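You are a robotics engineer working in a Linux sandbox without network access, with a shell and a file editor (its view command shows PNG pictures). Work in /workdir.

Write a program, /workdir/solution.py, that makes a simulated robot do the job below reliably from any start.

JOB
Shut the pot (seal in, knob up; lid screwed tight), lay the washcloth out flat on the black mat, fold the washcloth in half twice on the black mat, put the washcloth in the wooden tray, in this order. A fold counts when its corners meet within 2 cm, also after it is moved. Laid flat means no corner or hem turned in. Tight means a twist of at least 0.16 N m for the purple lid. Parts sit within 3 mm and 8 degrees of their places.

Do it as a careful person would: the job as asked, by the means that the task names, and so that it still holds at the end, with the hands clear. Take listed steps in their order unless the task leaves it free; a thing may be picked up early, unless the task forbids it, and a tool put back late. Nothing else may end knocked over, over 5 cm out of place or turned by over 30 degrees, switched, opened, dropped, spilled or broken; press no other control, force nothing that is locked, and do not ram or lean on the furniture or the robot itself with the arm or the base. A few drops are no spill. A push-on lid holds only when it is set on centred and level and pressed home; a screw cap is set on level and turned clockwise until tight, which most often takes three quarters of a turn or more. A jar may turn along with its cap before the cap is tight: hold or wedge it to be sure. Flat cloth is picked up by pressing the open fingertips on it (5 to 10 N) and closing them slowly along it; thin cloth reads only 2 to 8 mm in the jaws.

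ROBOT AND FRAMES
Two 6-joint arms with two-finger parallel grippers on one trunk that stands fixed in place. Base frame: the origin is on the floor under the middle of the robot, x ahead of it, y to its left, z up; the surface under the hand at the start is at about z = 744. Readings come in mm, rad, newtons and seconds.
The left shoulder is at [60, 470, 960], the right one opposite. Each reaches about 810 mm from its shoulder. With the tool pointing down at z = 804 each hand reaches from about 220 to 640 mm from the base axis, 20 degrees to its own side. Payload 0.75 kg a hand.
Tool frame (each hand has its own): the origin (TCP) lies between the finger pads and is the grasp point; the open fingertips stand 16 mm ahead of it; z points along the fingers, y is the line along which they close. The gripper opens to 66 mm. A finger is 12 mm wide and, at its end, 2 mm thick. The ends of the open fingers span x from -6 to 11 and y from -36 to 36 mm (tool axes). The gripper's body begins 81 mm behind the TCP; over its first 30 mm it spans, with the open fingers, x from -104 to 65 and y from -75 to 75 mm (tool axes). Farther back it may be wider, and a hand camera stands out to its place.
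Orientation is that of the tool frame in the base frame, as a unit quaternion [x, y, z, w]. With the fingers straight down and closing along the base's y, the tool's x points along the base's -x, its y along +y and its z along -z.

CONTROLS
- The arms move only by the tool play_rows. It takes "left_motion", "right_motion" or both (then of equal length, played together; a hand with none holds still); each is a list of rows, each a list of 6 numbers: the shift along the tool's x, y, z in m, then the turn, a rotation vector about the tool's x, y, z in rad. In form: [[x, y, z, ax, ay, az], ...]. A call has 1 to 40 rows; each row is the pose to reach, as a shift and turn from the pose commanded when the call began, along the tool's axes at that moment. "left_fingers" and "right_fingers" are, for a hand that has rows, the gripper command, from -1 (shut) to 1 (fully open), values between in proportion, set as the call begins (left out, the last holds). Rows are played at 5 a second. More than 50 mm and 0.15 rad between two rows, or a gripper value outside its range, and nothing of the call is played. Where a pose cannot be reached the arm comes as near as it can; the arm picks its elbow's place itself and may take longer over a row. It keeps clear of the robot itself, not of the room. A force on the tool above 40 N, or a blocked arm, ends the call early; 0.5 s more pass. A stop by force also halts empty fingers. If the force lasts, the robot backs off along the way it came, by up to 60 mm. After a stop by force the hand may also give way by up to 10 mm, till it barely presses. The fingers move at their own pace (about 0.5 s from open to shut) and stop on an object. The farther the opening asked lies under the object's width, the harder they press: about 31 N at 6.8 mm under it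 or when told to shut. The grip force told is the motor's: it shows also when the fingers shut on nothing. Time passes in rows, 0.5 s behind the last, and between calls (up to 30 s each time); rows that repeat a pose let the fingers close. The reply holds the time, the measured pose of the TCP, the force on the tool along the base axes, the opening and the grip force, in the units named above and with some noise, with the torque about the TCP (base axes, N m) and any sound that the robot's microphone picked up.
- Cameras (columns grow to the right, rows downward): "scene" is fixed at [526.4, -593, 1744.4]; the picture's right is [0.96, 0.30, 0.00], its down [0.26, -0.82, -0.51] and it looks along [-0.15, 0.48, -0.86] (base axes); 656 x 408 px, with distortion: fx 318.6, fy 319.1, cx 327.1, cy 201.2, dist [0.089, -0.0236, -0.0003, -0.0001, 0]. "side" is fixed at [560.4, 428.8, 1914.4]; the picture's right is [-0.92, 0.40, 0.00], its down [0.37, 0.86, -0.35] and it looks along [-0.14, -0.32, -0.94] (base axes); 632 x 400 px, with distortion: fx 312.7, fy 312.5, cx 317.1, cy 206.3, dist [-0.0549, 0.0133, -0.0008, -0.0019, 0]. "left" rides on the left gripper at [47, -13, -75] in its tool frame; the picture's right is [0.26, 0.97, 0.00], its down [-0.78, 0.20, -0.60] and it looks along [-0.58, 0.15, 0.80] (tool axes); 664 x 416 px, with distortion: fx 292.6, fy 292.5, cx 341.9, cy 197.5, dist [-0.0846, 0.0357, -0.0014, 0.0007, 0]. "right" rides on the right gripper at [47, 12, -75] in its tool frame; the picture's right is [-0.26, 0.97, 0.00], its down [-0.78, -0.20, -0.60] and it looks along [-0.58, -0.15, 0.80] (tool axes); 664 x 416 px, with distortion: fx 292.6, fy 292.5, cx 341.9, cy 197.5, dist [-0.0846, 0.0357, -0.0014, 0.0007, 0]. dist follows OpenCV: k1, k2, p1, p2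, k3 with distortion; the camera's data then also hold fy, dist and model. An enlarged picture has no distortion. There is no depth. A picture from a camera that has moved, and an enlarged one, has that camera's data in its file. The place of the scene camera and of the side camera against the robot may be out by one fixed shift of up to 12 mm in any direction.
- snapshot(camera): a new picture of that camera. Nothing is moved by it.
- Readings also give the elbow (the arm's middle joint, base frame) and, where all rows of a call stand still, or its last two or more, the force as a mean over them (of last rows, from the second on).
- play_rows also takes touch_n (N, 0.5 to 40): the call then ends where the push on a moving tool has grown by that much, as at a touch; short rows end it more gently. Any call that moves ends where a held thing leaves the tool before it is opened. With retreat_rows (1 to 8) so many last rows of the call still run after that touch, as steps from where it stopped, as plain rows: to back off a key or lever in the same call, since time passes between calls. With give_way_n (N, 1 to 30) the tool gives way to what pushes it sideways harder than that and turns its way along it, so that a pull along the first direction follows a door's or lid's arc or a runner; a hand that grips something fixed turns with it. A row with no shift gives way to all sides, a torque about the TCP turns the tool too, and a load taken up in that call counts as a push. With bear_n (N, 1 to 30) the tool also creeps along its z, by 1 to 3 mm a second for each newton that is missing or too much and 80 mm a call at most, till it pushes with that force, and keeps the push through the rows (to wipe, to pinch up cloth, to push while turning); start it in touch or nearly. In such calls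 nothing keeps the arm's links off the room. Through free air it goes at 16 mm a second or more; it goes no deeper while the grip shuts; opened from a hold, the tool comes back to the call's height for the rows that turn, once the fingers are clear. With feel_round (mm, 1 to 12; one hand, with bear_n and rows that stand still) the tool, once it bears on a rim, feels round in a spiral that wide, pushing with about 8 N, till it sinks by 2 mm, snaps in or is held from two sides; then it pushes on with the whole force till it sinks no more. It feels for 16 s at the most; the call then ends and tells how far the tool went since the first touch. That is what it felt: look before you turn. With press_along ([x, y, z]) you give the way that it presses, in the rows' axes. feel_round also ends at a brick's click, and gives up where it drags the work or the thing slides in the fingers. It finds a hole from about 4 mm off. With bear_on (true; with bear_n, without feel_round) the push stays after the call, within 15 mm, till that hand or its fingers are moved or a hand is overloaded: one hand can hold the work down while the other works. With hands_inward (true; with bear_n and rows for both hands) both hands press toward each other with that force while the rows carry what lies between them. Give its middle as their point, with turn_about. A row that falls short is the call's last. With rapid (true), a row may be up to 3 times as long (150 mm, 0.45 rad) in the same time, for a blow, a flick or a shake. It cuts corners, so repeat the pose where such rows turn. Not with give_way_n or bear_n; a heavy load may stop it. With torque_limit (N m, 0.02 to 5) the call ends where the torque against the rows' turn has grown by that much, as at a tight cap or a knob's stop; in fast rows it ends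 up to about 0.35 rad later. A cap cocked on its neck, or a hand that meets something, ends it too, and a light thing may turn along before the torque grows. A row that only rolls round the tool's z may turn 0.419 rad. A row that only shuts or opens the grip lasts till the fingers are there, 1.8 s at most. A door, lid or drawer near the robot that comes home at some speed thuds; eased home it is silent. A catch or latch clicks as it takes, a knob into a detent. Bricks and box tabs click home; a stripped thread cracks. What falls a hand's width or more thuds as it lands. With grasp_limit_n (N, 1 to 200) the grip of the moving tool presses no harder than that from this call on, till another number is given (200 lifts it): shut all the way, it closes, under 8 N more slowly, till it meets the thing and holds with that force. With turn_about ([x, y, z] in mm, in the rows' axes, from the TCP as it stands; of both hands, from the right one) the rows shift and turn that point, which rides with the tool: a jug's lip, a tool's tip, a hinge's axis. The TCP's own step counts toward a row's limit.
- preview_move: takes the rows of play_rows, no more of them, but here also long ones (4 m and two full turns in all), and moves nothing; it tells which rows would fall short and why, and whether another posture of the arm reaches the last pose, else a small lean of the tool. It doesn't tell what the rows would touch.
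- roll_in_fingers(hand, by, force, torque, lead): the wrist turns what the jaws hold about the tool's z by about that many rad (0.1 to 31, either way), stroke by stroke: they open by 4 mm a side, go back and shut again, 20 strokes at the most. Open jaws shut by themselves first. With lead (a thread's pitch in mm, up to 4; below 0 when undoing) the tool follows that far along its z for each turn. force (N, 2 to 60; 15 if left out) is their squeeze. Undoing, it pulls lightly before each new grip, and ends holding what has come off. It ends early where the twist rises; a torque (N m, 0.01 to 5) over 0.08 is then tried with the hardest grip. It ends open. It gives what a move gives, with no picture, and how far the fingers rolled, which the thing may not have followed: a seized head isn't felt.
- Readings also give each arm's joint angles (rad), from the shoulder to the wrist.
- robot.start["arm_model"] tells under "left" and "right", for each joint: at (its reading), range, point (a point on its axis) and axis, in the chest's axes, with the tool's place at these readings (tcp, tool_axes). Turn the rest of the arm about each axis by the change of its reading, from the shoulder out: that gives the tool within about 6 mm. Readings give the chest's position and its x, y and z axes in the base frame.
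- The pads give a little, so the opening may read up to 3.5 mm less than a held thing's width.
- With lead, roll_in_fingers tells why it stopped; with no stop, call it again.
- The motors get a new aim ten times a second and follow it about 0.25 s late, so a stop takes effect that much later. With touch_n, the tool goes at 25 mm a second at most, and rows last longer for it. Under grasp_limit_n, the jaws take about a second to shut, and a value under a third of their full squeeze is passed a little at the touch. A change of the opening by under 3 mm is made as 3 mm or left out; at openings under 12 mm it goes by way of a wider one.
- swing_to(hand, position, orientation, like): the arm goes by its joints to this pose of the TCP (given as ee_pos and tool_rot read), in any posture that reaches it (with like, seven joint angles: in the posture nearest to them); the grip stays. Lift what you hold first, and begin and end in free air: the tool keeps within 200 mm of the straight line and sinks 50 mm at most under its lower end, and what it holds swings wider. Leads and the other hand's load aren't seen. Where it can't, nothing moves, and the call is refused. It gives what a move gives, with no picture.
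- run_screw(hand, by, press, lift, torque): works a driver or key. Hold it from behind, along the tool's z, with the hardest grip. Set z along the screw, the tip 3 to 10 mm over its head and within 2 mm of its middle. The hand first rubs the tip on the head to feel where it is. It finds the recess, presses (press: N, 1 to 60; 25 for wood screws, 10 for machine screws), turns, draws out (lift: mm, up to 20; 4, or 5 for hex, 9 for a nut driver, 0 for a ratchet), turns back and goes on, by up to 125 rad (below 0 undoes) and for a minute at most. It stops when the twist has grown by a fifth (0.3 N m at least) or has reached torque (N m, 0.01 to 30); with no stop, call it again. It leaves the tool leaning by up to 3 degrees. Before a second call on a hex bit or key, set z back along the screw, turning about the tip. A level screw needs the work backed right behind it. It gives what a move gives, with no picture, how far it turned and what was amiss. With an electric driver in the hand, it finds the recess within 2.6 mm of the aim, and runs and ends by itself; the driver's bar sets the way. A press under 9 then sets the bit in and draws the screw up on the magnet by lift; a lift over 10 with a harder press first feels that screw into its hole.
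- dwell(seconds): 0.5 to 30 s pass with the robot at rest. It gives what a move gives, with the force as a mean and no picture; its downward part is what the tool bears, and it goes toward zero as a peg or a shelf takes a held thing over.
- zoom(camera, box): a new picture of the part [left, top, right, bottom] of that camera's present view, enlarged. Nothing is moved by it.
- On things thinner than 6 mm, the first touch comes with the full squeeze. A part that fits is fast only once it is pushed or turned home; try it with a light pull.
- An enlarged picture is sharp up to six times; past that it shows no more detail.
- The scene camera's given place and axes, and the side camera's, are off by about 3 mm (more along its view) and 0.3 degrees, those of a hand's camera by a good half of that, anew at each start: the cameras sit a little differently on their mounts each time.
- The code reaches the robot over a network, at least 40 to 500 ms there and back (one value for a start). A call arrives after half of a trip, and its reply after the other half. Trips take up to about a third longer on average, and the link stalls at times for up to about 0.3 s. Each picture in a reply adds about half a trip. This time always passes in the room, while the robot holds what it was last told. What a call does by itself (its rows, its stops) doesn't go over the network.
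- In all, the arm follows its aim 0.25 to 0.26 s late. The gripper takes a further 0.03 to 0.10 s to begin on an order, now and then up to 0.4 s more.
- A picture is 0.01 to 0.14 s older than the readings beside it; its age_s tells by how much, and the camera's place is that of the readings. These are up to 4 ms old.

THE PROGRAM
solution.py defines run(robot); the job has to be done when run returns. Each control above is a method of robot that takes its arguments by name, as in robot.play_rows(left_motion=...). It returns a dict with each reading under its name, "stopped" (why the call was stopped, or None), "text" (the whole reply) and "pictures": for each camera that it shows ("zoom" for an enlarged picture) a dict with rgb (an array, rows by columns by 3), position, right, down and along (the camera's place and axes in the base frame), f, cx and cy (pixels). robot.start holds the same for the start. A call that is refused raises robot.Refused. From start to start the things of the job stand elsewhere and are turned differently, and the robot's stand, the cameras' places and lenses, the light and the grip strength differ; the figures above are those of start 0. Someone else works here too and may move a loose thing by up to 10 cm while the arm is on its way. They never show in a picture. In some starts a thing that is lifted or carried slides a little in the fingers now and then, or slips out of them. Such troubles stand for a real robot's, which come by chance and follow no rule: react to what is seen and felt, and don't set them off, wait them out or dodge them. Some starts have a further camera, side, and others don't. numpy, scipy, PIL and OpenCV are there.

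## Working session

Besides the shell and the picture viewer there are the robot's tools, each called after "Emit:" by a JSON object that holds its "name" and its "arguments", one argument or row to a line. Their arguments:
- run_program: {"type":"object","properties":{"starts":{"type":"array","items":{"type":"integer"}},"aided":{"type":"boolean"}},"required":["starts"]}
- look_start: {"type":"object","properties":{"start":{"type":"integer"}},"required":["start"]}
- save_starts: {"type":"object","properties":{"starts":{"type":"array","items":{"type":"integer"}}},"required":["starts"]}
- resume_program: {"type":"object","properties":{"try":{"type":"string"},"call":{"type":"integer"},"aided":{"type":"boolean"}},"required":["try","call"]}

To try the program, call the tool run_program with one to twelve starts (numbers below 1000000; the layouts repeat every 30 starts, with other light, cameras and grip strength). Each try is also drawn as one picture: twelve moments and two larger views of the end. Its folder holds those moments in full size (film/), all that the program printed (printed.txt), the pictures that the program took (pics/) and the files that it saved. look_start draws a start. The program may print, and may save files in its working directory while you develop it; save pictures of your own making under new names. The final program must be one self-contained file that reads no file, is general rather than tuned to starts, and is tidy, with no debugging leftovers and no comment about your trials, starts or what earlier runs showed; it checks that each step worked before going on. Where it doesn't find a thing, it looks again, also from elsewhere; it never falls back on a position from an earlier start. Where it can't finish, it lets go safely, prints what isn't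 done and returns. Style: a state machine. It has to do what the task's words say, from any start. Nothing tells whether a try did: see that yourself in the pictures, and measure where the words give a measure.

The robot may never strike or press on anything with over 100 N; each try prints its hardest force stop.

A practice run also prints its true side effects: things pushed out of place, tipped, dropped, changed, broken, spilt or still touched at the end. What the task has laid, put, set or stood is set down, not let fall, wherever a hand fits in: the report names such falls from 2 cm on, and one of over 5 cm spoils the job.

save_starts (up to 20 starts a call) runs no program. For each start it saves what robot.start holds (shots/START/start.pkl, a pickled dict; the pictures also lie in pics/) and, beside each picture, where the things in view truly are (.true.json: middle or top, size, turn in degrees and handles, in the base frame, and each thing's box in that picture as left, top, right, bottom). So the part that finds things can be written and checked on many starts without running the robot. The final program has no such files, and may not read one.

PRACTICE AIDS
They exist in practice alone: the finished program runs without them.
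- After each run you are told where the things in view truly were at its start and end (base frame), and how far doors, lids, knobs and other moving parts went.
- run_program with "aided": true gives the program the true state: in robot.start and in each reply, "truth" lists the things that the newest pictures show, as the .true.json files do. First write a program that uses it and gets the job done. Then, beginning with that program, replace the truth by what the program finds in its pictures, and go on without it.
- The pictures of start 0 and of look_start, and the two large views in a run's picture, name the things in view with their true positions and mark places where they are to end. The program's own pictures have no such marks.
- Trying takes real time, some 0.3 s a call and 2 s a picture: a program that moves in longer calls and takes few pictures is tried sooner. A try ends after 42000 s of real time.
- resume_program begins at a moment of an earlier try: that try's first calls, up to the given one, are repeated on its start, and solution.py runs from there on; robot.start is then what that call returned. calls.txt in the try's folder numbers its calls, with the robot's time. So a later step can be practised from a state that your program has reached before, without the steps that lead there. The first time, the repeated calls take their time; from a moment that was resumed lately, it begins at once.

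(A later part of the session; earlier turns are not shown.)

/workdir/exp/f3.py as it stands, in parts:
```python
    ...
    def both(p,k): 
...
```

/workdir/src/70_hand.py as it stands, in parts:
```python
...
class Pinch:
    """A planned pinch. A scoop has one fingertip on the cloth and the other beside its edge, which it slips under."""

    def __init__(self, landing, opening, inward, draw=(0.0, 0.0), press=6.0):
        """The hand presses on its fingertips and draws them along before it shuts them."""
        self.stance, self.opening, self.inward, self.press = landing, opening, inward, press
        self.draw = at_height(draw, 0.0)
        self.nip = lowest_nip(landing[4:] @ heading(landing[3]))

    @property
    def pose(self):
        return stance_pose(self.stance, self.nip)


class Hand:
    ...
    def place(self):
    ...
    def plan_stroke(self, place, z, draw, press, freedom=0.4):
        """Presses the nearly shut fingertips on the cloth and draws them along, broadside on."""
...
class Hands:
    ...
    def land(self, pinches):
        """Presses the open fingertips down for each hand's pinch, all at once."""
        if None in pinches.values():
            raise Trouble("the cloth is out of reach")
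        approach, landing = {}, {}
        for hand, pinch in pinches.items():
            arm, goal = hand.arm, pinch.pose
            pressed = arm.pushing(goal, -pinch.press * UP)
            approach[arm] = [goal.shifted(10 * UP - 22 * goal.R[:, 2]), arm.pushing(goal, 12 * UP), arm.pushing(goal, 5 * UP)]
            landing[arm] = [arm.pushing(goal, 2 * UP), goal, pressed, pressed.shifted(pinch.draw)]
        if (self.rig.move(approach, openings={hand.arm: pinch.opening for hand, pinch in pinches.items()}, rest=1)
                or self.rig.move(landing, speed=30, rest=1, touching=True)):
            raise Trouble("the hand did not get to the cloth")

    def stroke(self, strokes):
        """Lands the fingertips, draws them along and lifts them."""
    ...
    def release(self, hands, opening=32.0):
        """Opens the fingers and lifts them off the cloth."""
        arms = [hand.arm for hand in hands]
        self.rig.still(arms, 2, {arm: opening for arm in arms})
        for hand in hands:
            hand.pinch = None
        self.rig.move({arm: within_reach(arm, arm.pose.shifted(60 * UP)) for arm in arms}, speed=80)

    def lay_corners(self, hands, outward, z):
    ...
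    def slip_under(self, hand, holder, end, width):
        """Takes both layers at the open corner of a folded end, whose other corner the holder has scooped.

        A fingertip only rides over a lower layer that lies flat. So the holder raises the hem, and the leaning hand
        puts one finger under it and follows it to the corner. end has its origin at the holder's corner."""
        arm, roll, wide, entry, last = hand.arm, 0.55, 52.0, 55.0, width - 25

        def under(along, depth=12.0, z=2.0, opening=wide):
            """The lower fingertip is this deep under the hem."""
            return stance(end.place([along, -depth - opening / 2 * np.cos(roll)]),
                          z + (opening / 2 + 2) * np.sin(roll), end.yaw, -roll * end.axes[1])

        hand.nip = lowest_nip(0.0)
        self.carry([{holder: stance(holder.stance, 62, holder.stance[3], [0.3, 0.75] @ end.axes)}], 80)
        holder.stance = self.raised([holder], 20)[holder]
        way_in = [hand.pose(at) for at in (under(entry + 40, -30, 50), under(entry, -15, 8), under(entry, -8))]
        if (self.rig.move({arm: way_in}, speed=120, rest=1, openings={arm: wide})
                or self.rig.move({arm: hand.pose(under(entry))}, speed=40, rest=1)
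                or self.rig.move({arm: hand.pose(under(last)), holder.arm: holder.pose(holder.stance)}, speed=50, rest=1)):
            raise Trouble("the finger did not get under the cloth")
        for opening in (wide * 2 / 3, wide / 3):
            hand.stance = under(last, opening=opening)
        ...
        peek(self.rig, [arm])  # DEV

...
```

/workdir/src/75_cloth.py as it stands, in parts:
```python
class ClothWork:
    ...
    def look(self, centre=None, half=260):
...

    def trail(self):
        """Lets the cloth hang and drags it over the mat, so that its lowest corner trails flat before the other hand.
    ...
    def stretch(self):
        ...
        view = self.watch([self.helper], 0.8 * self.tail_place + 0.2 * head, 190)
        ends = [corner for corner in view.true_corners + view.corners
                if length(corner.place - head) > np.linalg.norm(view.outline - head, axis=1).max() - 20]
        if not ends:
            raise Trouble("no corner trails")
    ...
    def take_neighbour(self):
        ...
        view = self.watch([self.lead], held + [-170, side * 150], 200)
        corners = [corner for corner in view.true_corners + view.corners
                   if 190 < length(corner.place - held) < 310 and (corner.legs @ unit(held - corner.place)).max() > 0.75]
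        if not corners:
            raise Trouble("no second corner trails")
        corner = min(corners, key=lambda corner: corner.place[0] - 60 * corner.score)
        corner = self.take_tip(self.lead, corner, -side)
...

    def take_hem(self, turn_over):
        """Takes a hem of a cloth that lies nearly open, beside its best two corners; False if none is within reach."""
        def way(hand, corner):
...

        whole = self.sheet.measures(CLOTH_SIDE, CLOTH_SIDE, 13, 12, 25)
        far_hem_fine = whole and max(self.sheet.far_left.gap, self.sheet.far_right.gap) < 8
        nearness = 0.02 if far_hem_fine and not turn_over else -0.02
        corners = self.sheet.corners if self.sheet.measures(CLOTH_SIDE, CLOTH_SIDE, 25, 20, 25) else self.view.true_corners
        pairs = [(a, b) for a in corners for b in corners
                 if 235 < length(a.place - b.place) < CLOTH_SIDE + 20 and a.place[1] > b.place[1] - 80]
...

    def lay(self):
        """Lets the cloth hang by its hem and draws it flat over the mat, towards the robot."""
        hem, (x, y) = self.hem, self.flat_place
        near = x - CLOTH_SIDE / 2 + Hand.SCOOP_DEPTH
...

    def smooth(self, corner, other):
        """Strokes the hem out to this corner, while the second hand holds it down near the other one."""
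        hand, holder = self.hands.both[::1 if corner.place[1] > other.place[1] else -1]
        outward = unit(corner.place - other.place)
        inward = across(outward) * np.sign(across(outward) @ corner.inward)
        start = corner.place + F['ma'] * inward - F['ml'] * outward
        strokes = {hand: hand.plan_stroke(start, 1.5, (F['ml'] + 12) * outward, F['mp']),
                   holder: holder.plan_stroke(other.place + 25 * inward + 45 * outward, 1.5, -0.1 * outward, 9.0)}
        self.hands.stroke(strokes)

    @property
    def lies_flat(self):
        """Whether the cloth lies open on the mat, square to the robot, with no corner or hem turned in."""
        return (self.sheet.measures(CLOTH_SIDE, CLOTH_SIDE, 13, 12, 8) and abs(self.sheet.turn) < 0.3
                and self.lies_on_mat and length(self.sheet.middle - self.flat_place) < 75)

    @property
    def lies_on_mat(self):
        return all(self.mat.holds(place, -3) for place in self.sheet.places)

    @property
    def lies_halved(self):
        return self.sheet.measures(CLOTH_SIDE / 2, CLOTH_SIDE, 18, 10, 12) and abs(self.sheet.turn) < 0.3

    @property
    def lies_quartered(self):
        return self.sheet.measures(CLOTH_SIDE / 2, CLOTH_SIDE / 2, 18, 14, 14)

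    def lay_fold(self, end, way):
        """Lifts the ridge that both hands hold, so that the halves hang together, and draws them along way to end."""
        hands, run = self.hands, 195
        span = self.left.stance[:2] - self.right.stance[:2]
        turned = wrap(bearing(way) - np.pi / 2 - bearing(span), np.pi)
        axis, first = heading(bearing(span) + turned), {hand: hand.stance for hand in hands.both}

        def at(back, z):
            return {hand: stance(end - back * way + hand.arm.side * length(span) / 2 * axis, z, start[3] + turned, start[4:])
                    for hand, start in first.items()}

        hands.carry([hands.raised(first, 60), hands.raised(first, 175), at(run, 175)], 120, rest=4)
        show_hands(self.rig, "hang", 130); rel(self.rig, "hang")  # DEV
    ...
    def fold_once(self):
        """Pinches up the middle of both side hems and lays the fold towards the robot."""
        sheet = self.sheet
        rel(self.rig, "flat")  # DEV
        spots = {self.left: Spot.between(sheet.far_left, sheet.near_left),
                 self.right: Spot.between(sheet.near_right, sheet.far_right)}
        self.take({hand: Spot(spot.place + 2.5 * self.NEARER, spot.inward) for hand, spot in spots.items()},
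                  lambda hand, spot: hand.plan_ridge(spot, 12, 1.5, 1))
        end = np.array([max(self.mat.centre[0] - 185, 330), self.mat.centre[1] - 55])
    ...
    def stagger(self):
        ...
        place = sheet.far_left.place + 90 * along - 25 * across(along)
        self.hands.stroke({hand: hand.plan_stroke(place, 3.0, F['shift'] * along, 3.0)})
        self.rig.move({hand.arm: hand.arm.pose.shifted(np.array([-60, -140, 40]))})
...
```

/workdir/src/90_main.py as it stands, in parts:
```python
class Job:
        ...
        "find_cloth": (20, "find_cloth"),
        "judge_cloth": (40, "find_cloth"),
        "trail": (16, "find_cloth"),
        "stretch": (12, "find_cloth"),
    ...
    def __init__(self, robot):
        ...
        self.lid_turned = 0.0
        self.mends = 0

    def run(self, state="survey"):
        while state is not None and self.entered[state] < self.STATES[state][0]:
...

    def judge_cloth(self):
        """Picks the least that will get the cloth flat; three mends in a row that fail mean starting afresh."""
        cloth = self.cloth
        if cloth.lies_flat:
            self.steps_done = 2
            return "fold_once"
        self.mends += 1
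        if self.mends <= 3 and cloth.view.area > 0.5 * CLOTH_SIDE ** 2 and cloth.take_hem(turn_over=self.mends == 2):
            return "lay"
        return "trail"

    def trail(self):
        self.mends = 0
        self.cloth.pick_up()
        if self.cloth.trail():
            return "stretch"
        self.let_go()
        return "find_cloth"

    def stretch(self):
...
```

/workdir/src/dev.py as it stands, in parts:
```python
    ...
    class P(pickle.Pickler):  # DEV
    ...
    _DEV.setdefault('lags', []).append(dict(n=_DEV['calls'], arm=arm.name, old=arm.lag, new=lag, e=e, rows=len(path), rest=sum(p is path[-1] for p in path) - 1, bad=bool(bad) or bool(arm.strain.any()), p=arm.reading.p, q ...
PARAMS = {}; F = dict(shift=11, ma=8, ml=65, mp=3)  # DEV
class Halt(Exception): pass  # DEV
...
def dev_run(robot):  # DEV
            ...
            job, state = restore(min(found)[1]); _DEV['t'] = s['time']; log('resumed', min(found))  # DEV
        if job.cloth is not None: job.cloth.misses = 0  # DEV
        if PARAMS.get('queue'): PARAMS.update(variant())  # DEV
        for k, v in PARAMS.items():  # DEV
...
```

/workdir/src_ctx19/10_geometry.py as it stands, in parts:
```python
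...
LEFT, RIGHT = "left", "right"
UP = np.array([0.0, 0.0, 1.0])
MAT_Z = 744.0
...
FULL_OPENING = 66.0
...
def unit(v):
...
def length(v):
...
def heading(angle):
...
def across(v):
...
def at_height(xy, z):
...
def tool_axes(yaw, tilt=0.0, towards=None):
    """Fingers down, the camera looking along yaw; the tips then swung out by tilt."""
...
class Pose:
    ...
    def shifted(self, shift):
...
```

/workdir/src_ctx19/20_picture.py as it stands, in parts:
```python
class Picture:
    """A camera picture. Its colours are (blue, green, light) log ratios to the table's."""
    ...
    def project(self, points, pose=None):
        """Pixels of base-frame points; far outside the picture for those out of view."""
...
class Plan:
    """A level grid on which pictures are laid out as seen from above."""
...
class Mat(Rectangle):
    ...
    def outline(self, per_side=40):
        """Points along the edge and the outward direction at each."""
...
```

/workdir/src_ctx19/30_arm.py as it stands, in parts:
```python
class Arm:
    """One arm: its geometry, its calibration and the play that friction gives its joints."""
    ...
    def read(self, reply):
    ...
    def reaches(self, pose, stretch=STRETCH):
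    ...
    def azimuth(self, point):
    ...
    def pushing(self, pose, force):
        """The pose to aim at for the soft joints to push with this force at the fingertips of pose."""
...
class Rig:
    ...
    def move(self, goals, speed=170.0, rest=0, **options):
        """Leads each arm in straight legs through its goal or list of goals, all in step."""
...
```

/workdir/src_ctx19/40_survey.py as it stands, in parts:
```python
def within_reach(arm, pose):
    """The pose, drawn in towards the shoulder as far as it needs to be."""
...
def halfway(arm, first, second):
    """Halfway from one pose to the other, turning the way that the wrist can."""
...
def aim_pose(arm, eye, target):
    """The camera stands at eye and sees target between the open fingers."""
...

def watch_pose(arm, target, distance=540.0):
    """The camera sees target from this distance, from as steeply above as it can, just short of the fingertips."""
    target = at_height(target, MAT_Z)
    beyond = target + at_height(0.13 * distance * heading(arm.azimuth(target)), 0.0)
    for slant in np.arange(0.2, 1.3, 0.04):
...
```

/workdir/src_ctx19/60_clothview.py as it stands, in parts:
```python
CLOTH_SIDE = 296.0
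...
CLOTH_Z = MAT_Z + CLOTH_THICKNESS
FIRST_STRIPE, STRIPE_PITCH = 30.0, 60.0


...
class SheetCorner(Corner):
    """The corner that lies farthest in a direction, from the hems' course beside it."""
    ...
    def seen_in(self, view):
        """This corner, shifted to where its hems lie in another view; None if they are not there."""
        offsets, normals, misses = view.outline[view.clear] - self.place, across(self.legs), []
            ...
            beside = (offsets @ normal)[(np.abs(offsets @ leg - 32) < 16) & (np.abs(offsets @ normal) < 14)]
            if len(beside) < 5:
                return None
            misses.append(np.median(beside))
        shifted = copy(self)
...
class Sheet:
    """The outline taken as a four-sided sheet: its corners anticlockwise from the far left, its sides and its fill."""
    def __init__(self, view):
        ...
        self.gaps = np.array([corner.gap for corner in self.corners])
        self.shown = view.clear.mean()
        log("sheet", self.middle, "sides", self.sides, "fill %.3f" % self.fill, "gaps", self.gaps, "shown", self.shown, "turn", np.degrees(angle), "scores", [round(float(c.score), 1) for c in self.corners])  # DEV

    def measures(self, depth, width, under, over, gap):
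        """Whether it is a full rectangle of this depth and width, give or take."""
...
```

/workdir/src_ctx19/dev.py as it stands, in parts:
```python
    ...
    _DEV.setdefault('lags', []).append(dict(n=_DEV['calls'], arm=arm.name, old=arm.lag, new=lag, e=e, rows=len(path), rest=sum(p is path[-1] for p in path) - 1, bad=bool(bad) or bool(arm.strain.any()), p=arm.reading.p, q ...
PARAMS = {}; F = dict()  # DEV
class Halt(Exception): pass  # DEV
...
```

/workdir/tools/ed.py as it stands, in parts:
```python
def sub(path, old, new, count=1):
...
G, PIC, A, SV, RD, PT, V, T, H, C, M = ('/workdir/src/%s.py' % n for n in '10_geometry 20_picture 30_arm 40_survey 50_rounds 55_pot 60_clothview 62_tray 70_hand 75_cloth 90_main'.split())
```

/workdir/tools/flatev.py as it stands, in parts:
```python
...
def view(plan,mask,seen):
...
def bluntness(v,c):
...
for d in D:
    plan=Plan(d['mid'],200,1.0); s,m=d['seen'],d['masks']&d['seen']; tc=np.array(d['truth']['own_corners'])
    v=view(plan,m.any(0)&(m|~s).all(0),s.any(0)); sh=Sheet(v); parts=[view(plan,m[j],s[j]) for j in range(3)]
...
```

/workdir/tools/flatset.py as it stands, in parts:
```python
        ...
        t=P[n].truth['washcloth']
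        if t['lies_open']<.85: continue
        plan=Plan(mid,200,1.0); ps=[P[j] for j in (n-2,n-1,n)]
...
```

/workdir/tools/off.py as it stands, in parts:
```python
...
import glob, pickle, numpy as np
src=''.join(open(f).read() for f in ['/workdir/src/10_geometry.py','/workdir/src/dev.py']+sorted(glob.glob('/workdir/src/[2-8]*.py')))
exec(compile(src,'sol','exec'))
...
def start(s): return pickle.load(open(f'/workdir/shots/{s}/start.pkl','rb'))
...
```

View /workdir/viz/a.png

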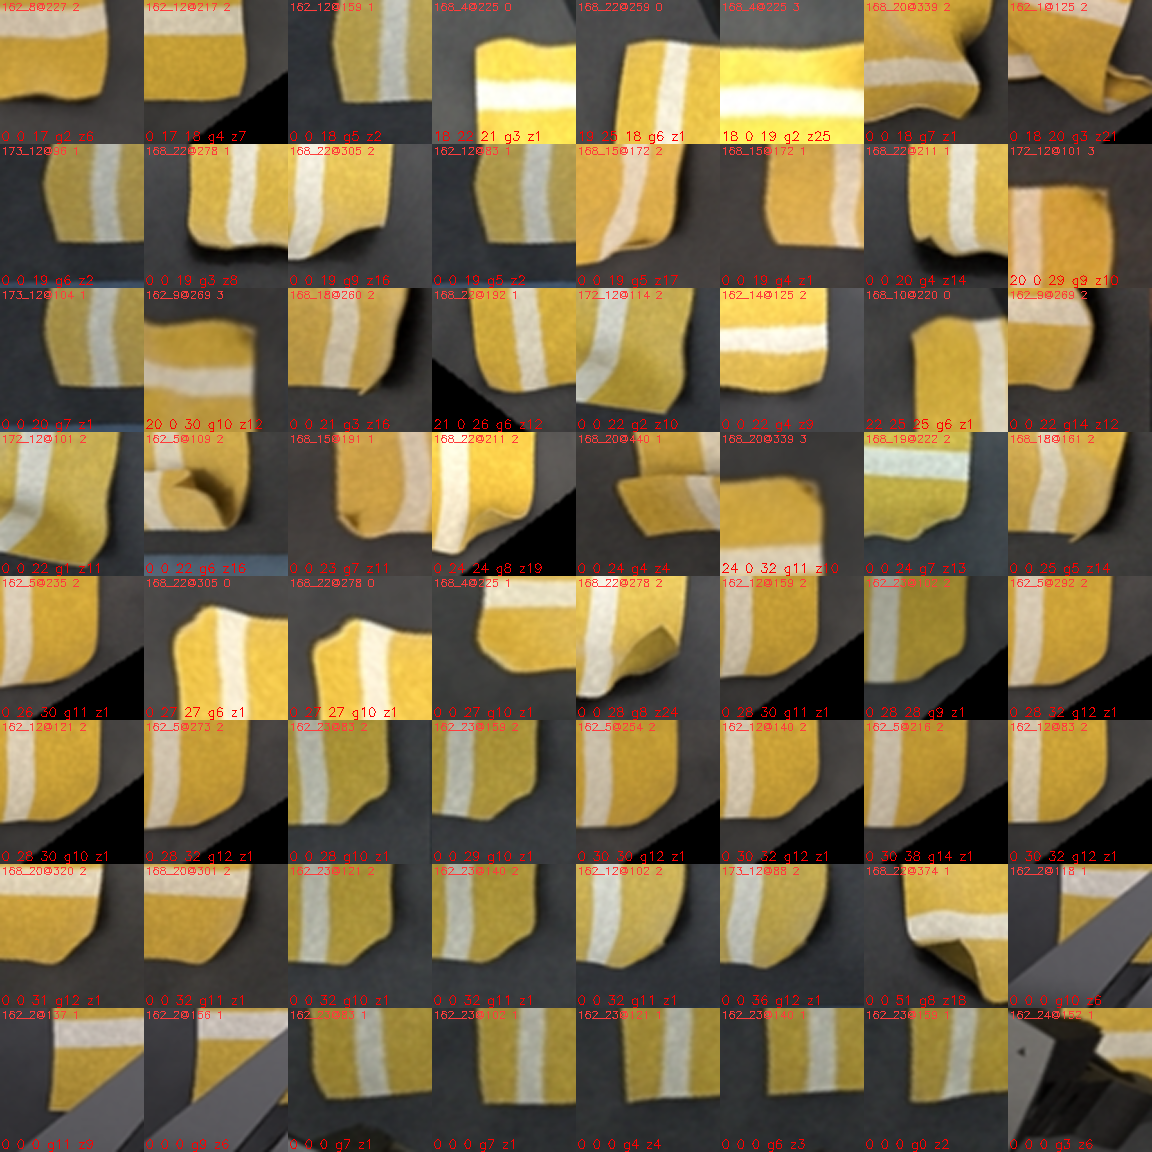

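```bash
cd /workdir && cat > /tmp/w.py <<'EOF'
exec(open("/workdir/tools/off.py").read())
s=start(0)
for nm in (LEFT,RIGHT):
  arm=Arm(nm,s); P=Picture(s['pictures'][nm])
  for c in ([470,0],[495,0],[545,5],[470,55]):
    for dist,bey in ((540,.13),(600,.10),(600,.08),(640,.09)):
        target=at_height(np.array(c,float),MAT_Z); beyond=target+at_height(bey*dist*heading(arm.azimuth(target)),0.)
        for slant in np.arange(0.2,1.3,0.04):
            pose=aim_pose(arm,target-dist*tool_axes(arm.azimuth(target),slant)[:,2],beyond)
            if arm.reaches(pose,arm.STRETCH-15): break
        pts=target+np.array([[148,148,0],[-148,148,0],[-148,-148,0],[148,-148,0]])
        px=P.project(pts,pose@arm.mount)
        if nm==LEFT or c[1]>50: print(nm,c,dist,bey,'slant %.2f'%slant,px.round().astype(int).tolist(),'tips',P.project(pose.tip+np.array([[-33],[33]])*pose.R[:,1],pose@arm.mount).round().astype(int).tolist(), 'tcp',pose.p.round())
EOF
python3 /tmp/w.py
```

```text
left [470, 0] 540 0.13 slant 0.52 [[463, 143], [370, -14], [236, 104], [337, 203]] tips [[247, 132], [428, 174]] tcp [ 333.  159. 1144.]
left [470, 0] 600 0.1 slant 0.56 [[450, 149], [365, 14], [246, 113], [337, 202]] tips [[247, 132], [428, 174]] tcp [ 301.  197. 1185.]
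left [470, 0] 600 0.08 slant 0.56 [[448, 153], [363, 20], [245, 118], [336, 206]] tips [[247, 132], [428, 174]] tcp [ 300.  197. 1184.]
left [470, 0] 640 0.09 slant 0.56 [[443, 150], [363, 26], [252, 116], [337, 200]] tips [[247, 132], [428, 174]] tcp [ 287.  213. 1218.]
left [495, 0] 540 0.13 slant 0.52 [[462, 146], [374, -14], [236, 101], [334, 203]] tips [[247, 132], [428, 174]] tcp [ 354.  155. 1144.]
left [495, 0] 600 0.1 slant 0.56 [[448, 151], [369, 15], [246, 110], [334, 201]] tips [[247, 132], [428, 174]] tcp [ 320.  191. 1185.]
left [495, 0] 600 0.08 slant 0.56 [[447, 156], [367, 21], [245, 115], [333, 206]] tips [[247, 132], [428, 174]] tcp [ 319.  192. 1184.]
left [495, 0] 640 0.09 slant 0.60 [[441, 153], [366, 29], [252, 114], [335, 198]] tips [[247, 132], [428, 174]] tcp [ 293.  221. 1207.]
left [545, 5] 540 0.13 slant 0.56 [[458, 152], [383, -9], [235, 95], [329, 200]] tips [[247, 132], [428, 174]] tcp [ 383.  163. 1135.]
left [545, 5] 600 0.1 slant 0.60 [[446, 157], [376, 19], [245, 105], [330, 199]] tips [[247, 132], [428, 174]] tcp [ 346.  198. 1174.]
left [545, 5] 600 0.08 slant 0.60 [[444, 161], [375, 24], [245, 110], [329, 203]] tips [[247, 132], [428, 174]] tcp [ 346.  199. 1173.]
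left [545, 5] 640 0.09 slant 0.60 [[439, 157], [373, 31], [251, 109], [330, 197]] tips [[247, 132], [428, 174]] tcp [ 330.  214. 1207.]
left [470, 55] 540 0.13 slant 0.44 [[461, 148], [380, -16], [236, 96], [330, 206]] tips [[247, 132], [428, 174]] tcp [ 347.  182. 1160.]
left [470, 55] 600 0.1 slant 0.52 [[447, 153], [373, 14], [246, 107], [331, 202]] tips [[247, 132], [428, 174]] tcp [ 302.  228. 1195.]
left [470, 55] 600 0.08 slant 0.52 [[446, 158], [372, 20], [245, 111], [330, 207]] tips [[247, 132], [428, 174]] tcp [ 301.  229. 1194.]
left [470, 55] 640 0.09 slant 0.52 [[441, 154], [371, 26], [252, 110], [331, 201]] tips [[247, 132], [428, 174]] tcp [ 287.  242. 1229.]
right [470, 55] 540 0.13 slant 0.56 [[342, 203], [447, 111], [324, -12], [219, 140]] tips [[256, 175], [438, 132]] tcp [ 332. -124. 1136.]
right [470, 55] 600 0.1 slant 0.60 [[343, 201], [438, 119], [328, 16], [233, 146]] tips [[256, 175], [438, 132]] tcp [ 301. -165. 1175.]
right [470, 55] 600 0.08 slant 0.60 [[344, 206], [438, 123], [329, 22], [235, 150]] tips [[256, 175], [438, 132]] tcp [ 300. -165. 1174.]
right [470, 55] 640 0.09 slant 0.60 [[343, 200], [432, 122], [329, 28], [240, 147]] tips [[256, 175], [438, 132]] tcp [ 287. -183. 1207.]
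```

```bash
cd /workdir && cat > tools/flatev2.py <<'EOF'
import sys
src_=open('/workdir/tools/flatev.py').read().split('rows=[]')[0]; exec(src_)
rows=[]
for d in D:
    plan=Plan(d['mid'],200,1.0); s,m=d['seen'],d['masks']&d['seen']; tc=np.array(d['truth']['own_corners'])
    v=view(plan,m.any(0)&(m|~s).all(0),s.any(0)); sh=Sheet(v); parts=[view(plan,m[j],s[j]) for j in range(3)]
    for p in parts: p.middle0=sh.middle
    b=np.nan_to_num([np.nanmin([bluntness(p,c) for p in parts]+[np.inf]) for c in sh.corners],posinf=0)
    area=v.area/296**2; old=sh.measures(296,296,13,12,8)
    if area>.925 and b.max()<25.5: rows.append((area,sh.sides.min(),sh.gaps.max(),b.max(),old,d))
rows.sort(key=lambda r:r[0]); ims=[]; print(len(rows))
for a,smin,g,b,old,d in rows[:42]:
    im=cv2.resize(d['rgb'][2][35:365,35:365],(190,190),interpolation=cv2.INTER_AREA)
    cv2.putText(im,d['name']+' o%.2f'%d['truth']['lies_open'],(20,85),0,.42,(200,0,0)); cv2.putText(im,'a%.3f s%.0f g%.0f b%.0f'%(a,smin,g,b),(20,100),0,.42,(0,0,200) if old else (200,0,0)); ims.append(im)
ims+=[ims[0]*0]*(-len(ims)%7)
cv2.imwrite('/workdir/viz/a.png',np.vstack([np.hstack(ims[i:i+7]) for i in range(0,len(ims),7)])[...,::-1])
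EOF
python3 tools/flatev2.py 2>&1 | tail -1
```

```text
43
```

View /workdir/viz/a.png

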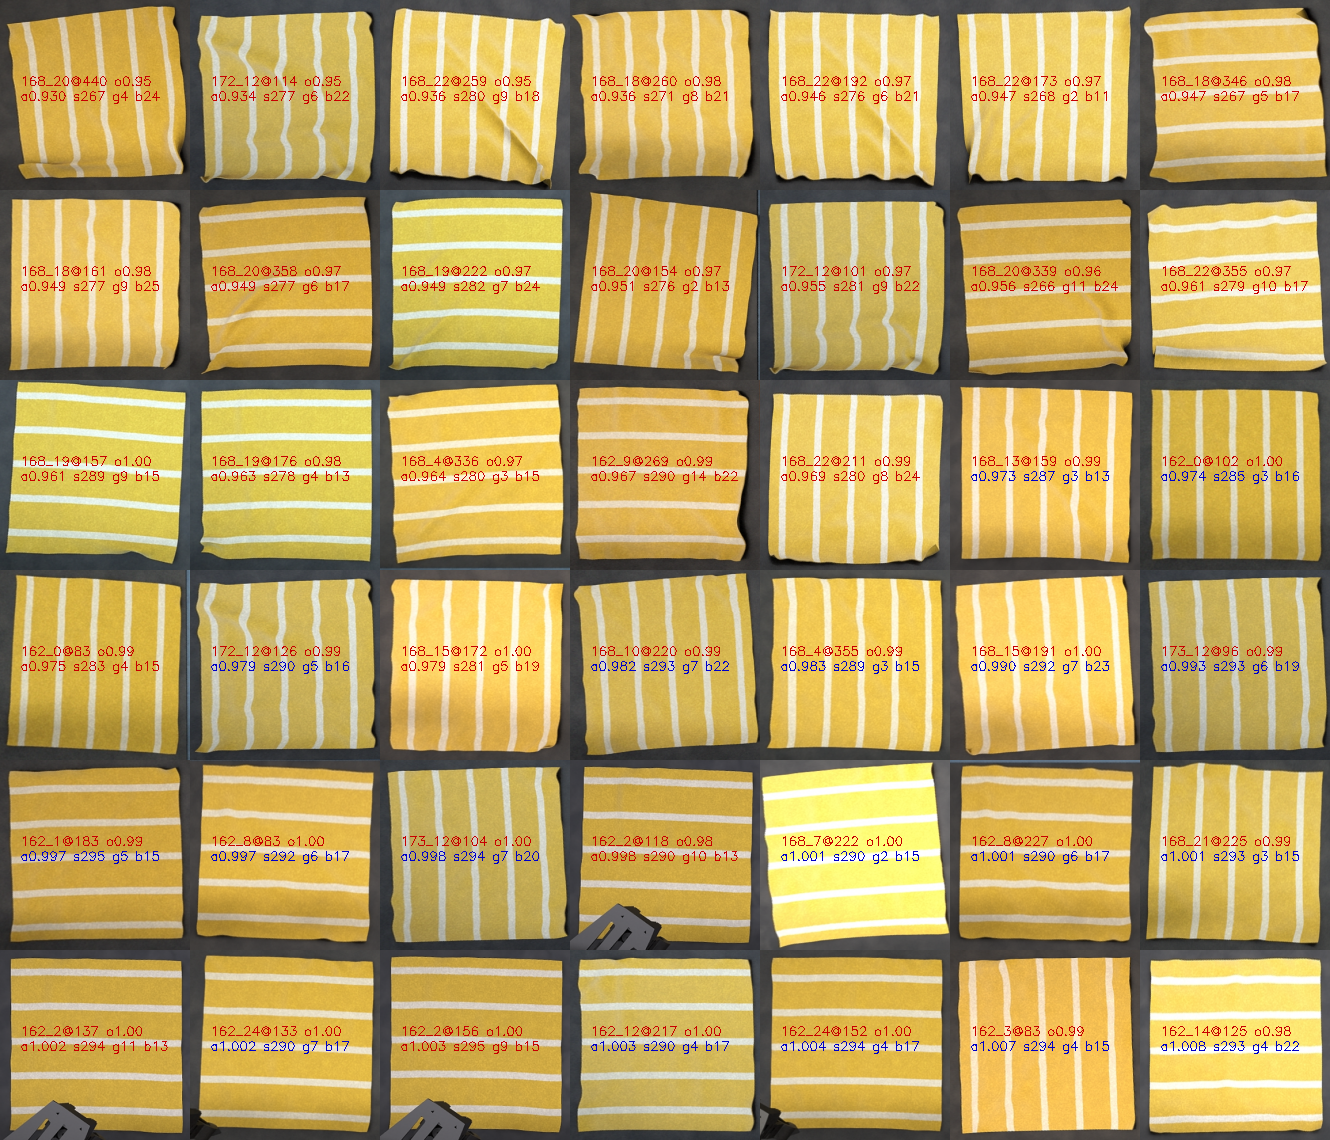

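```bash
cd /workdir && grep -B3 "TROUBLE" runs/168_start19/log.txt runs/168_start20/log.txt -h | cut -c1-330 | grep -v "cloth \[\[\|^--"; ls runs/168_start19/d30[45]* runs/168_start19/d36[12]* runs/168_start19/d41[89]*; python3 tools/flow.py 0.62 runs/168_start19/d304_view.jpg runs/168_start19/d361_view.jpg runs/168_start19/d418_view.jpg
```

```text
[300 555s]   carried right 1.9 [ 606.6 -163.2   18. ] off [-2.2  3.2 -2. ] yaw 81.2 tilt 16.5
[305 562s] view area 0.55 []
[305 562s] TROUBLE stretch no second corner trails
[320 583s] view area 0.10 [([608, -189], 72, 0.6, [48, 114])]
[320 583s]   close look right [ 621.7 -134.6] [ 6.1 -0.5] err [20.2 54.4]
[321 588s]    told: {'right hand out of reach, approached as far as the arm can': 'row 16 (row 16: joint 6 at its end (1 is at the shoulder); short by 2.0 mm and 0.105 rad)'}
[321 588s] TROUBLE trail the hand did not get to the cloth
[357 665s]   carried left 1.9 [609.2 168.8  19.8] off [ 0.5 -3.2 -0.2] yaw -80.44 tilt 17.14
[362 671s] view area 0.54 []
[362 671s] TROUBLE stretch no second corner trails
[377 693s] view area 0.09 [([605, 198], 77, 0.8, [126, 36])]
[377 693s]   close look left [578.1 165.2] [-5.1  5.7] err [-32.4 -21.5]
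[378 696s]    told: {'left hand out of reach, approached as far as the arm can': 'row 11 (row 11: joint 6 at its end (1 is at the shoulder); short by 3.0 mm and 0.157 rad)'}
[378 696s] TROUBLE trail the hand did not get to the cloth
[414 768s]   carried right 1.7 [ 602.2 -161.7   17.6] off [-6.2 -0.1 -2.4] yaw 97.11 tilt 18.03
[419 774s] view area 0.51 [([633, 171], 86, 0.5, [42, 66])]
[419 774s] TROUBLE stretch the cloth is out of reach
[157 265s]   close look left [635.3 110.4] [3.5 4.6] err [ 3.3 -0.2]
[158 265s] view area 0.09 [([506, -167], 98, 1.0, [84, 66]), ([596, -177], 93, 1.0, [96, 90])]
[158 265s]   close look right [ 598.5 -175.5] [-1.2 -0.3] err [ 2.7 -2. ]
[158 265s] TROUBLE judge_cloth the cloth is out of reach
[169 279s]   close look left [635.4 111. ] [3.8 4. ] err [ 3.7 -0.1]
[170 279s] view area 0.09 [([597, -177], 93, 1.0, [96, 90])]
[170 279s]   close look right [ 598.4 -175.8] [-1.3  0. ] err [ 2.5 -1.9]
[170 279s] TROUBLE judge_cloth the cloth is out of reach
[181 293s]   close look left [635.2 110.9] [3.9 3.9] err [ 3.5 -0.3]
[182 293s] view area 0.09 [([597, -177], 92, 1.0, [96, 78])]
[182 293s]   close look right [ 598.3 -175.4] [-1.  -0.2] err [ 2.8 -1.8]
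[182 293s] TROUBLE judge_cloth the cloth is out of reach
[230 370s]   landed left [375.4   1.7   1.2] off [ 0.6 -3.1  1.5] yaw -181.27 lean [-0.1 -2.7] roll 2.0 [-6.1  9.9 12.4]
[231 371s]   shut left 0.0 moved [-1.5 -7.5  2.4] roll 2.44 [-3.6  4.9 10.5]
[234 374s] TROUBLE stretch the fingers closed on nothing
[380 638s] view area 0.09 [([332, 48], 90, 0.8, [78, 102])]
[380 638s] TROUBLE stretch from close by the cloth does not look as it did
runs/168_start19/d305_view.jpg
runs/168_start19/d362_view.jpg
runs/168_start19/d419_view.jpgTraceback (most recent call last):
  File "/workdir/tools/flow.py", line 15, in <module>
    flow(sys.argv[2:],'/workdir/viz/a.png',float(sys.argv[1]))
    ~~~~^^^^^^^^^^^^^^^^^^^^^^^^^^^^^^^^^^^^^^^^^^^^^^^^^^^^^^
  File "/workdir/tools/flow.py", line 5, in flow
    ims=[Image.open(f).convert('RGB') for f in files]
         ~~~~~~~~~~^^^
    fp = builtins.open(filename, "rb")
FileNotFoundError: [Errno 2] No such file or directory: 'runs/168_start19/d304_view.jpg'
```

View /workdir/viz/a.png

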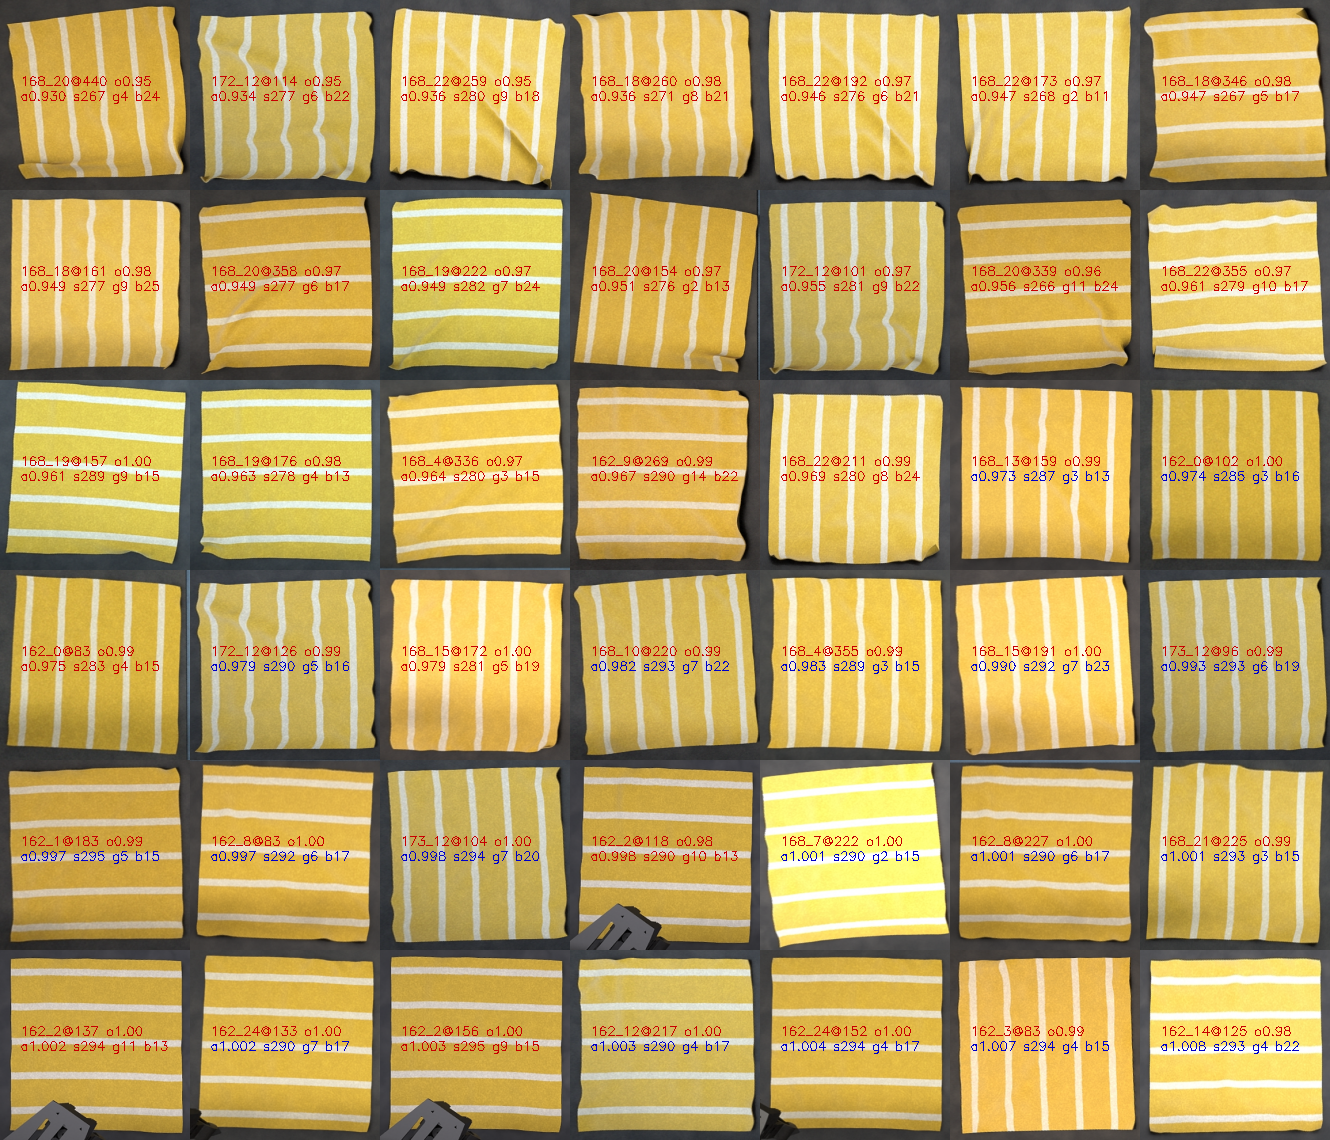

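```bash
cd /workdir && python3 tools/flow.py 0.8 runs/168_start19/d305_view.jpg runs/168_start19/d362_view.jpg runs/168_start19/d419_view.jpg runs/168_start20/d380_view.jpg; grep "^\[30[0-5]\|^\[41[4-9]" runs/168_start19/log.txt | grep "cloth \[" | cut -c1-150
```

```text
[305 562s] cloth [[612, 124, 1], [401, 3, 22], [608, -187, 4], [467, 26, 16]] open 0.56 top 28.0 pairs 256 all 311
[419 774s] cloth [[628, 111, 1], [437, 3, 18], [605, -187, 20], [470, 37, 17]] open 0.53 top 25.0 pairs 254 all 299
```

View /workdir/viz/a.png

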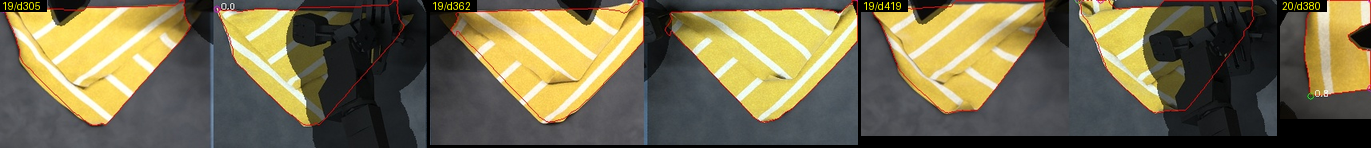

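```bash
cd /workdir && cp -r src src_ctx20a && cat > /tmp/e.py <<'EOF'
from ed import *
sub(SV,"def watch_pose(arm, target, distance=540.0):","def watch_pose(arm, target, distance=610.0):")
sub(SV,"0.13 * distance","0.105 * distance")
# views
sub(V,'''            if len(beside) < 5:
                return None
''','''            if len(beside) < 5:
                return self if np.linalg.norm(view.outline - self.place, axis=1).min() < 15 else None
''')
sub(V,'''"""This corner, shifted to where its hems lie in another view; None if they are not there."""''','''"""This corner, shifted to where its hems lie in another view; None if the cloth is gone."""''')
sub(V,'''    @property
    def true_corners(self):''','''    def bluntness(self, place, inward):
        """How broad the corner at place is 5 mm behind its very end, in the picture that shows it sharpest."""
        widths = []
        for part in (part for part in self.parts if part.found):
            distances = np.linalg.norm(part.outline - place, axis=1)
            if distances.min() < 20 and part.clear[distances < 20].all():
                near = part.outline[distances < 40]
                widths.append(np.ptp((near @ across(inward))[near @ inward < (near @ inward).min() + 5]))
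        return min(widths, default=0.0)

    @property
    def true_corners(self):''')
sub(V,'''        self.shown = view.clear.mean()
''','''        self.shown, self.share = view.clear.mean(), view.area / CLOTH_SIDE ** 2
        self.bluntness = {corner: view.bluntness(corner.place, unit(self.middle - corner.place)) for corner in self.corners}
''')
sub(V,'''"shown", self.shown, "turn", np.degrees(angle), "scores", [round(float(c.score), 1) for c in self.corners])''','''"share %.3f" % self.share, "blunt", np.array(list(self.bluntness.values())).round(), "turn", np.degrees(angle))''')
sub(V,'''FIRST_STRIPE, STRIPE_PITCH = 30.0, 60.0
''','''FIRST_STRIPE = 30.0
# The bluntness from which on a corner's tip stands up, and from which on it is turned in.
RAISED_TIP, TURNED_TIP = 20.0, 25.0
''')
# hands
sub(H,'''            approach[arm] = [goal.shifted(10 * UP - 22 * goal.R[:, 2]), arm.pushing(goal, 12 * UP), arm.pushing(goal, 5 * UP)]
''','''            above = goal.shifted(10 * UP - 22 * goal.R[:, 2])
            approach[arm] = [halfway(arm, arm.pose, above), above, arm.pushing(goal, 12 * UP), arm.pushing(goal, 5 * UP)]
''')
sub(H,'''        """Opens the fingers and lifts them off the cloth."""''','''        """Opens the fingers and lifts them off the cloth; then opens them wide, so that no fold stays wedged in them."""''')
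sub(H,'''        self.rig.move({arm: within_reach(arm, arm.pose.shifted(60 * UP)) for arm in arms}, speed=80)
''','''        for rise, width in ((16, opening), (45, FULL_OPENING)):
            self.rig.move({arm: within_reach(arm, arm.pose.shifted(rise * UP)) for arm in arms},
                          speed=80, openings=dict.fromkeys(arms, width))
''')
sub(H,"(under(entry + 40, -30, 50), under(entry, -15, 8), under(entry, -8))","(under(last, -60, 55), under(entry + 10, -35, 12), under(entry, -8))")
# cloth
sub(C,'''        ends = [corner for corner in view.true_corners + view.corners
                if length(corner.place - head) > np.linalg.norm(view.outline - head, axis=1).max() - 20]
''','''        ends = [corner for corner in view.true_corners + view.corners + [SheetCorner(view, unit(self.tail_place - head))]
                if length(corner.place - head) > np.linalg.norm(view.outline - head, axis=1).max() - 20]
''')
sub(C,'''        corners = [corner for corner in view.true_corners + view.corners
                   if 190 <''','''        corners = [corner for corner in view.true_corners + view.corners + [SheetCorner(view, self.NEARER)]
                   if 190 <''')
sub(C,"corner = min(corners, key=lambda corner: corner.place[0] - 60 * corner.score)","corner = min(corners, key=lambda corner: corner.place[0] - 60 * corner.score + 20 * isinstance(corner, SheetCorner))")
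sub(C,'''    def take_hem(self, turn_over):
        """Takes a hem of a cloth that lies nearly open, beside its best two corners; False if none is within reach."""''','''    def take_hem(self, likeliest):
        """Takes the hem of a nearly open cloth that is likeliest to mend it, or else the opposite one.

        Returns False if none is within reach."""''')
sub(C,'''        whole = self.sheet.measures(CLOTH_SIDE, CLOTH_SIDE, 13, 12, 25)
        far_hem_fine = whole and max(self.sheet.far_left.gap, self.sheet.far_right.gap) < 8
        nearness = 0.02 if far_hem_fine and not turn_over else -0.02
        corners = self.sheet.corners if self.sheet.measures(CLOTH_SIDE, CLOTH_SIDE, 25, 20, 25) else self.view.true_corners
''','''        sheet = self.sheet
        square = sheet.measures(CLOTH_SIDE, CLOTH_SIDE, 25, 20, 25)
        far_hem_fine = square and max(sheet.bluntness[sheet.far_left], sheet.bluntness[sheet.far_right]) < TURNED_TIP
        nearness = 0.02 if far_hem_fine == likeliest else -0.02
        corners = sheet.corners if square else self.view.true_corners
''')
s=open(C).read(); a=s.index("    def smooth(self, corner, other):"); b=s.index("    @property\n    def lies_on_mat")
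s=s[:a]+'''    def smooth(self, corner, other):
        """Strokes the hem out to this corner, while the second hand holds it down near the other one."""
        hand, holder = self.hands.both[::1 if corner.place[1] > other.place[1] else -1]
        outward = unit(corner.place - other.place)
        inward = across(outward) * np.sign(across(outward) @ corner.inward)
        self.hands.stroke({hand: hand.plan_stroke(corner.place + 8 * inward - 65 * outward, 1.5, 77 * outward, 3.0),
                           holder: holder.plan_stroke(other.place + 25 * inward + 45 * outward, 1.5, -0.1 * outward, 9.0)})

    def groom(self):
        """Strokes a spread cloth flat: unrolls tips that are turned in, smooths the hems and draws out their slack."""
        sheet, hands = self.sheet, self.hands
        for corners in ((sheet.far_left, sheet.far_right), (sheet.near_left, sheet.near_right)):
            unrolled = {hand: hand.plan_stroke(corner.place + 17 * corner.inward, 3.0, 22 * corner.inward, 4.0)
                        for hand, corner in zip(hands.both, corners) if sheet.bluntness[corner] > TURNED_TIP}
            if unrolled:
                hands.stroke(unrolled)
            slack = CLOTH_SIDE - length(corners[0].place - corners[1].place)
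            for corner, other in (corners, corners[::-1]):
                if sheet.bluntness[corner] > RAISED_TIP or slack > (6 if corner.place[0] < sheet.middle[0] else 16):
                    self.smooth(corner, other)
        tugs = {}
        for hand, near, far in ((self.left, sheet.near_left, sheet.far_left), (self.right, sheet.near_right, sheet.far_right)):
            slack, way = CLOTH_SIDE - length(near.place - far.place), unit(near.place - far.place)
            if slack > 10:
                tugs[hand] = hand.plan_stroke(near.place + 16 * near.inward - 5 * way, 1.5, (slack + 4) * way, 3.0)
        if tugs:
            hands.stroke(tugs)
        self.look(self.flat_place, 210)

    @property
    def lies_spread(self):
        """Whether the cloth lies open on the mat, square to the robot and within both hands' reach."""
        return (self.sheet.measures(CLOTH_SIDE, CLOTH_SIDE, 36, 15, 20) and self.sheet.share > 0.9
                and abs(self.sheet.turn) < 0.3 and self.lies_on_mat and length(self.sheet.middle - self.flat_place) < 75)

    def lies_flat(self, groomed):
        """Whether no corner or hem is turned in. Tips that still stand up after grooming are creased, and stay so."""
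        sheet = self.sheet
        share, slack, bluntness = (0.955, 18, TURNED_TIP) if groomed else (0.97, 11, RAISED_TIP)
        return (self.lies_spread and sheet.share > share and sheet.sides.min() > CLOTH_SIDE - slack
                and max(sheet.bluntness.values()) < bluntness)

'''+s[b:]
s=s.replace("F['shift'] * along","11 * along")
open(C,'w').write(s)
# job
s=open(M).read(); a=s.index("    def judge_cloth(self):"); b=s.index("    def trail(self):")
s=s[:a]+'''    def judge_cloth(self):
        """Picks the least that will get the cloth flat: stroking it, laying it again by a hem, or starting afresh."""
        cloth = self.cloth
        if cloth.lies_flat(groomed=self.grooms > 0):
            self.steps_done = 2
            return "fold_once"
        if cloth.lies_spread and self.grooms < 2:
            return "groom"
        self.mends += 1
        if self.mends <= 2 and cloth.sheet.share > 0.45 and cloth.take_hem(likeliest=self.mends == 1):
            return "lay"
        return "trail"

    def groom(self):
        self.grooms += 1
        self.cloth.groom()
        return "judge_cloth"

'''+s[b:]
s=s.replace('''    def lay(self):
''','''    def lay(self):
        self.grooms = 0
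''').replace("self.mends = 0\n\n    def run","self.mends = self.grooms = 0\n\n    def run").replace('''        "trail": (16,''','''        "groom": (20, "find_cloth"),
        "trail": (16,''').replace('"judge_cloth": (40,','"judge_cloth": (60,')
open(M,'w').write(s)
sub('/workdir/src/dev.py',"F = dict(shift=11, ma=8, ml=65, mp=3)","F = dict()")
sub('/workdir/src/dev.py',"        if job.cloth is not None: job.cloth.misses = 0  # DEV\n","        job.grooms = getattr(job, 'grooms', 0)  # DEV\n")
EOF
PYTHONPATH=tools python3 /tmp/e.py; grep -n "STRIPE_PITCH\|F\[" src/*.py; grep -n "watch_pose" src/*.py | cut -c1-150; cat mk build
```

```text
src/dev.py:136:            if k in F: F[k] = v  # DEV
src/40_survey.py:33:def watch_pose(arm, target, distance=610.0):
src/55_pot.py:30:            self.rig.move({self.arm: [lifted(self.arm, 860), watch_pose(self.arm, self.mat.place(place), 400)]},
src/75_cloth.py:29:        self.rig.move({arm: [lifted(arm, 860), halfway(arm, lifted(arm, 860), watch_pose(arm, centre)),
src/75_cloth.py:30:                             watch_pose(arm, centre)] for arm in arms},
src/75_cloth.py:46:                self.rig.move({arm: watch_pose(arm, self.mat.place([0, side]))}, speed=200, rest=2)
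src/75_cloth.py:417:            self.rig.move({arm: watch_pose(arm, self.mat.place([20, -380]))}, speed=200, rest=2)
#!/bin/bash
# dev build: mk 'key=value, ...' [extra files]
cd /workdir; P="$1"; shift
(cat src/10_geometry.py src/dev.py src/[2-9]*.py "$@"; echo "PARAMS.update(dict($P))  # DEV") > solution.py; python3 -m py_compile solution.py
#!/bin/bash
# final build
cd /workdir; cat src/[1-9]*.py | grep -v '# DEV$' > solution.py; python3 -m py_compile solution.py; wc -l solution.py
```

```bash
cd /workdir && ./mk 'peek=1,checkpoints=1,halt_time=750,lax=1,halt_trouble=("stow",)' && python3 -m pyflakes solution.py 2>/dev/null | head
```

```text
(no output)
```

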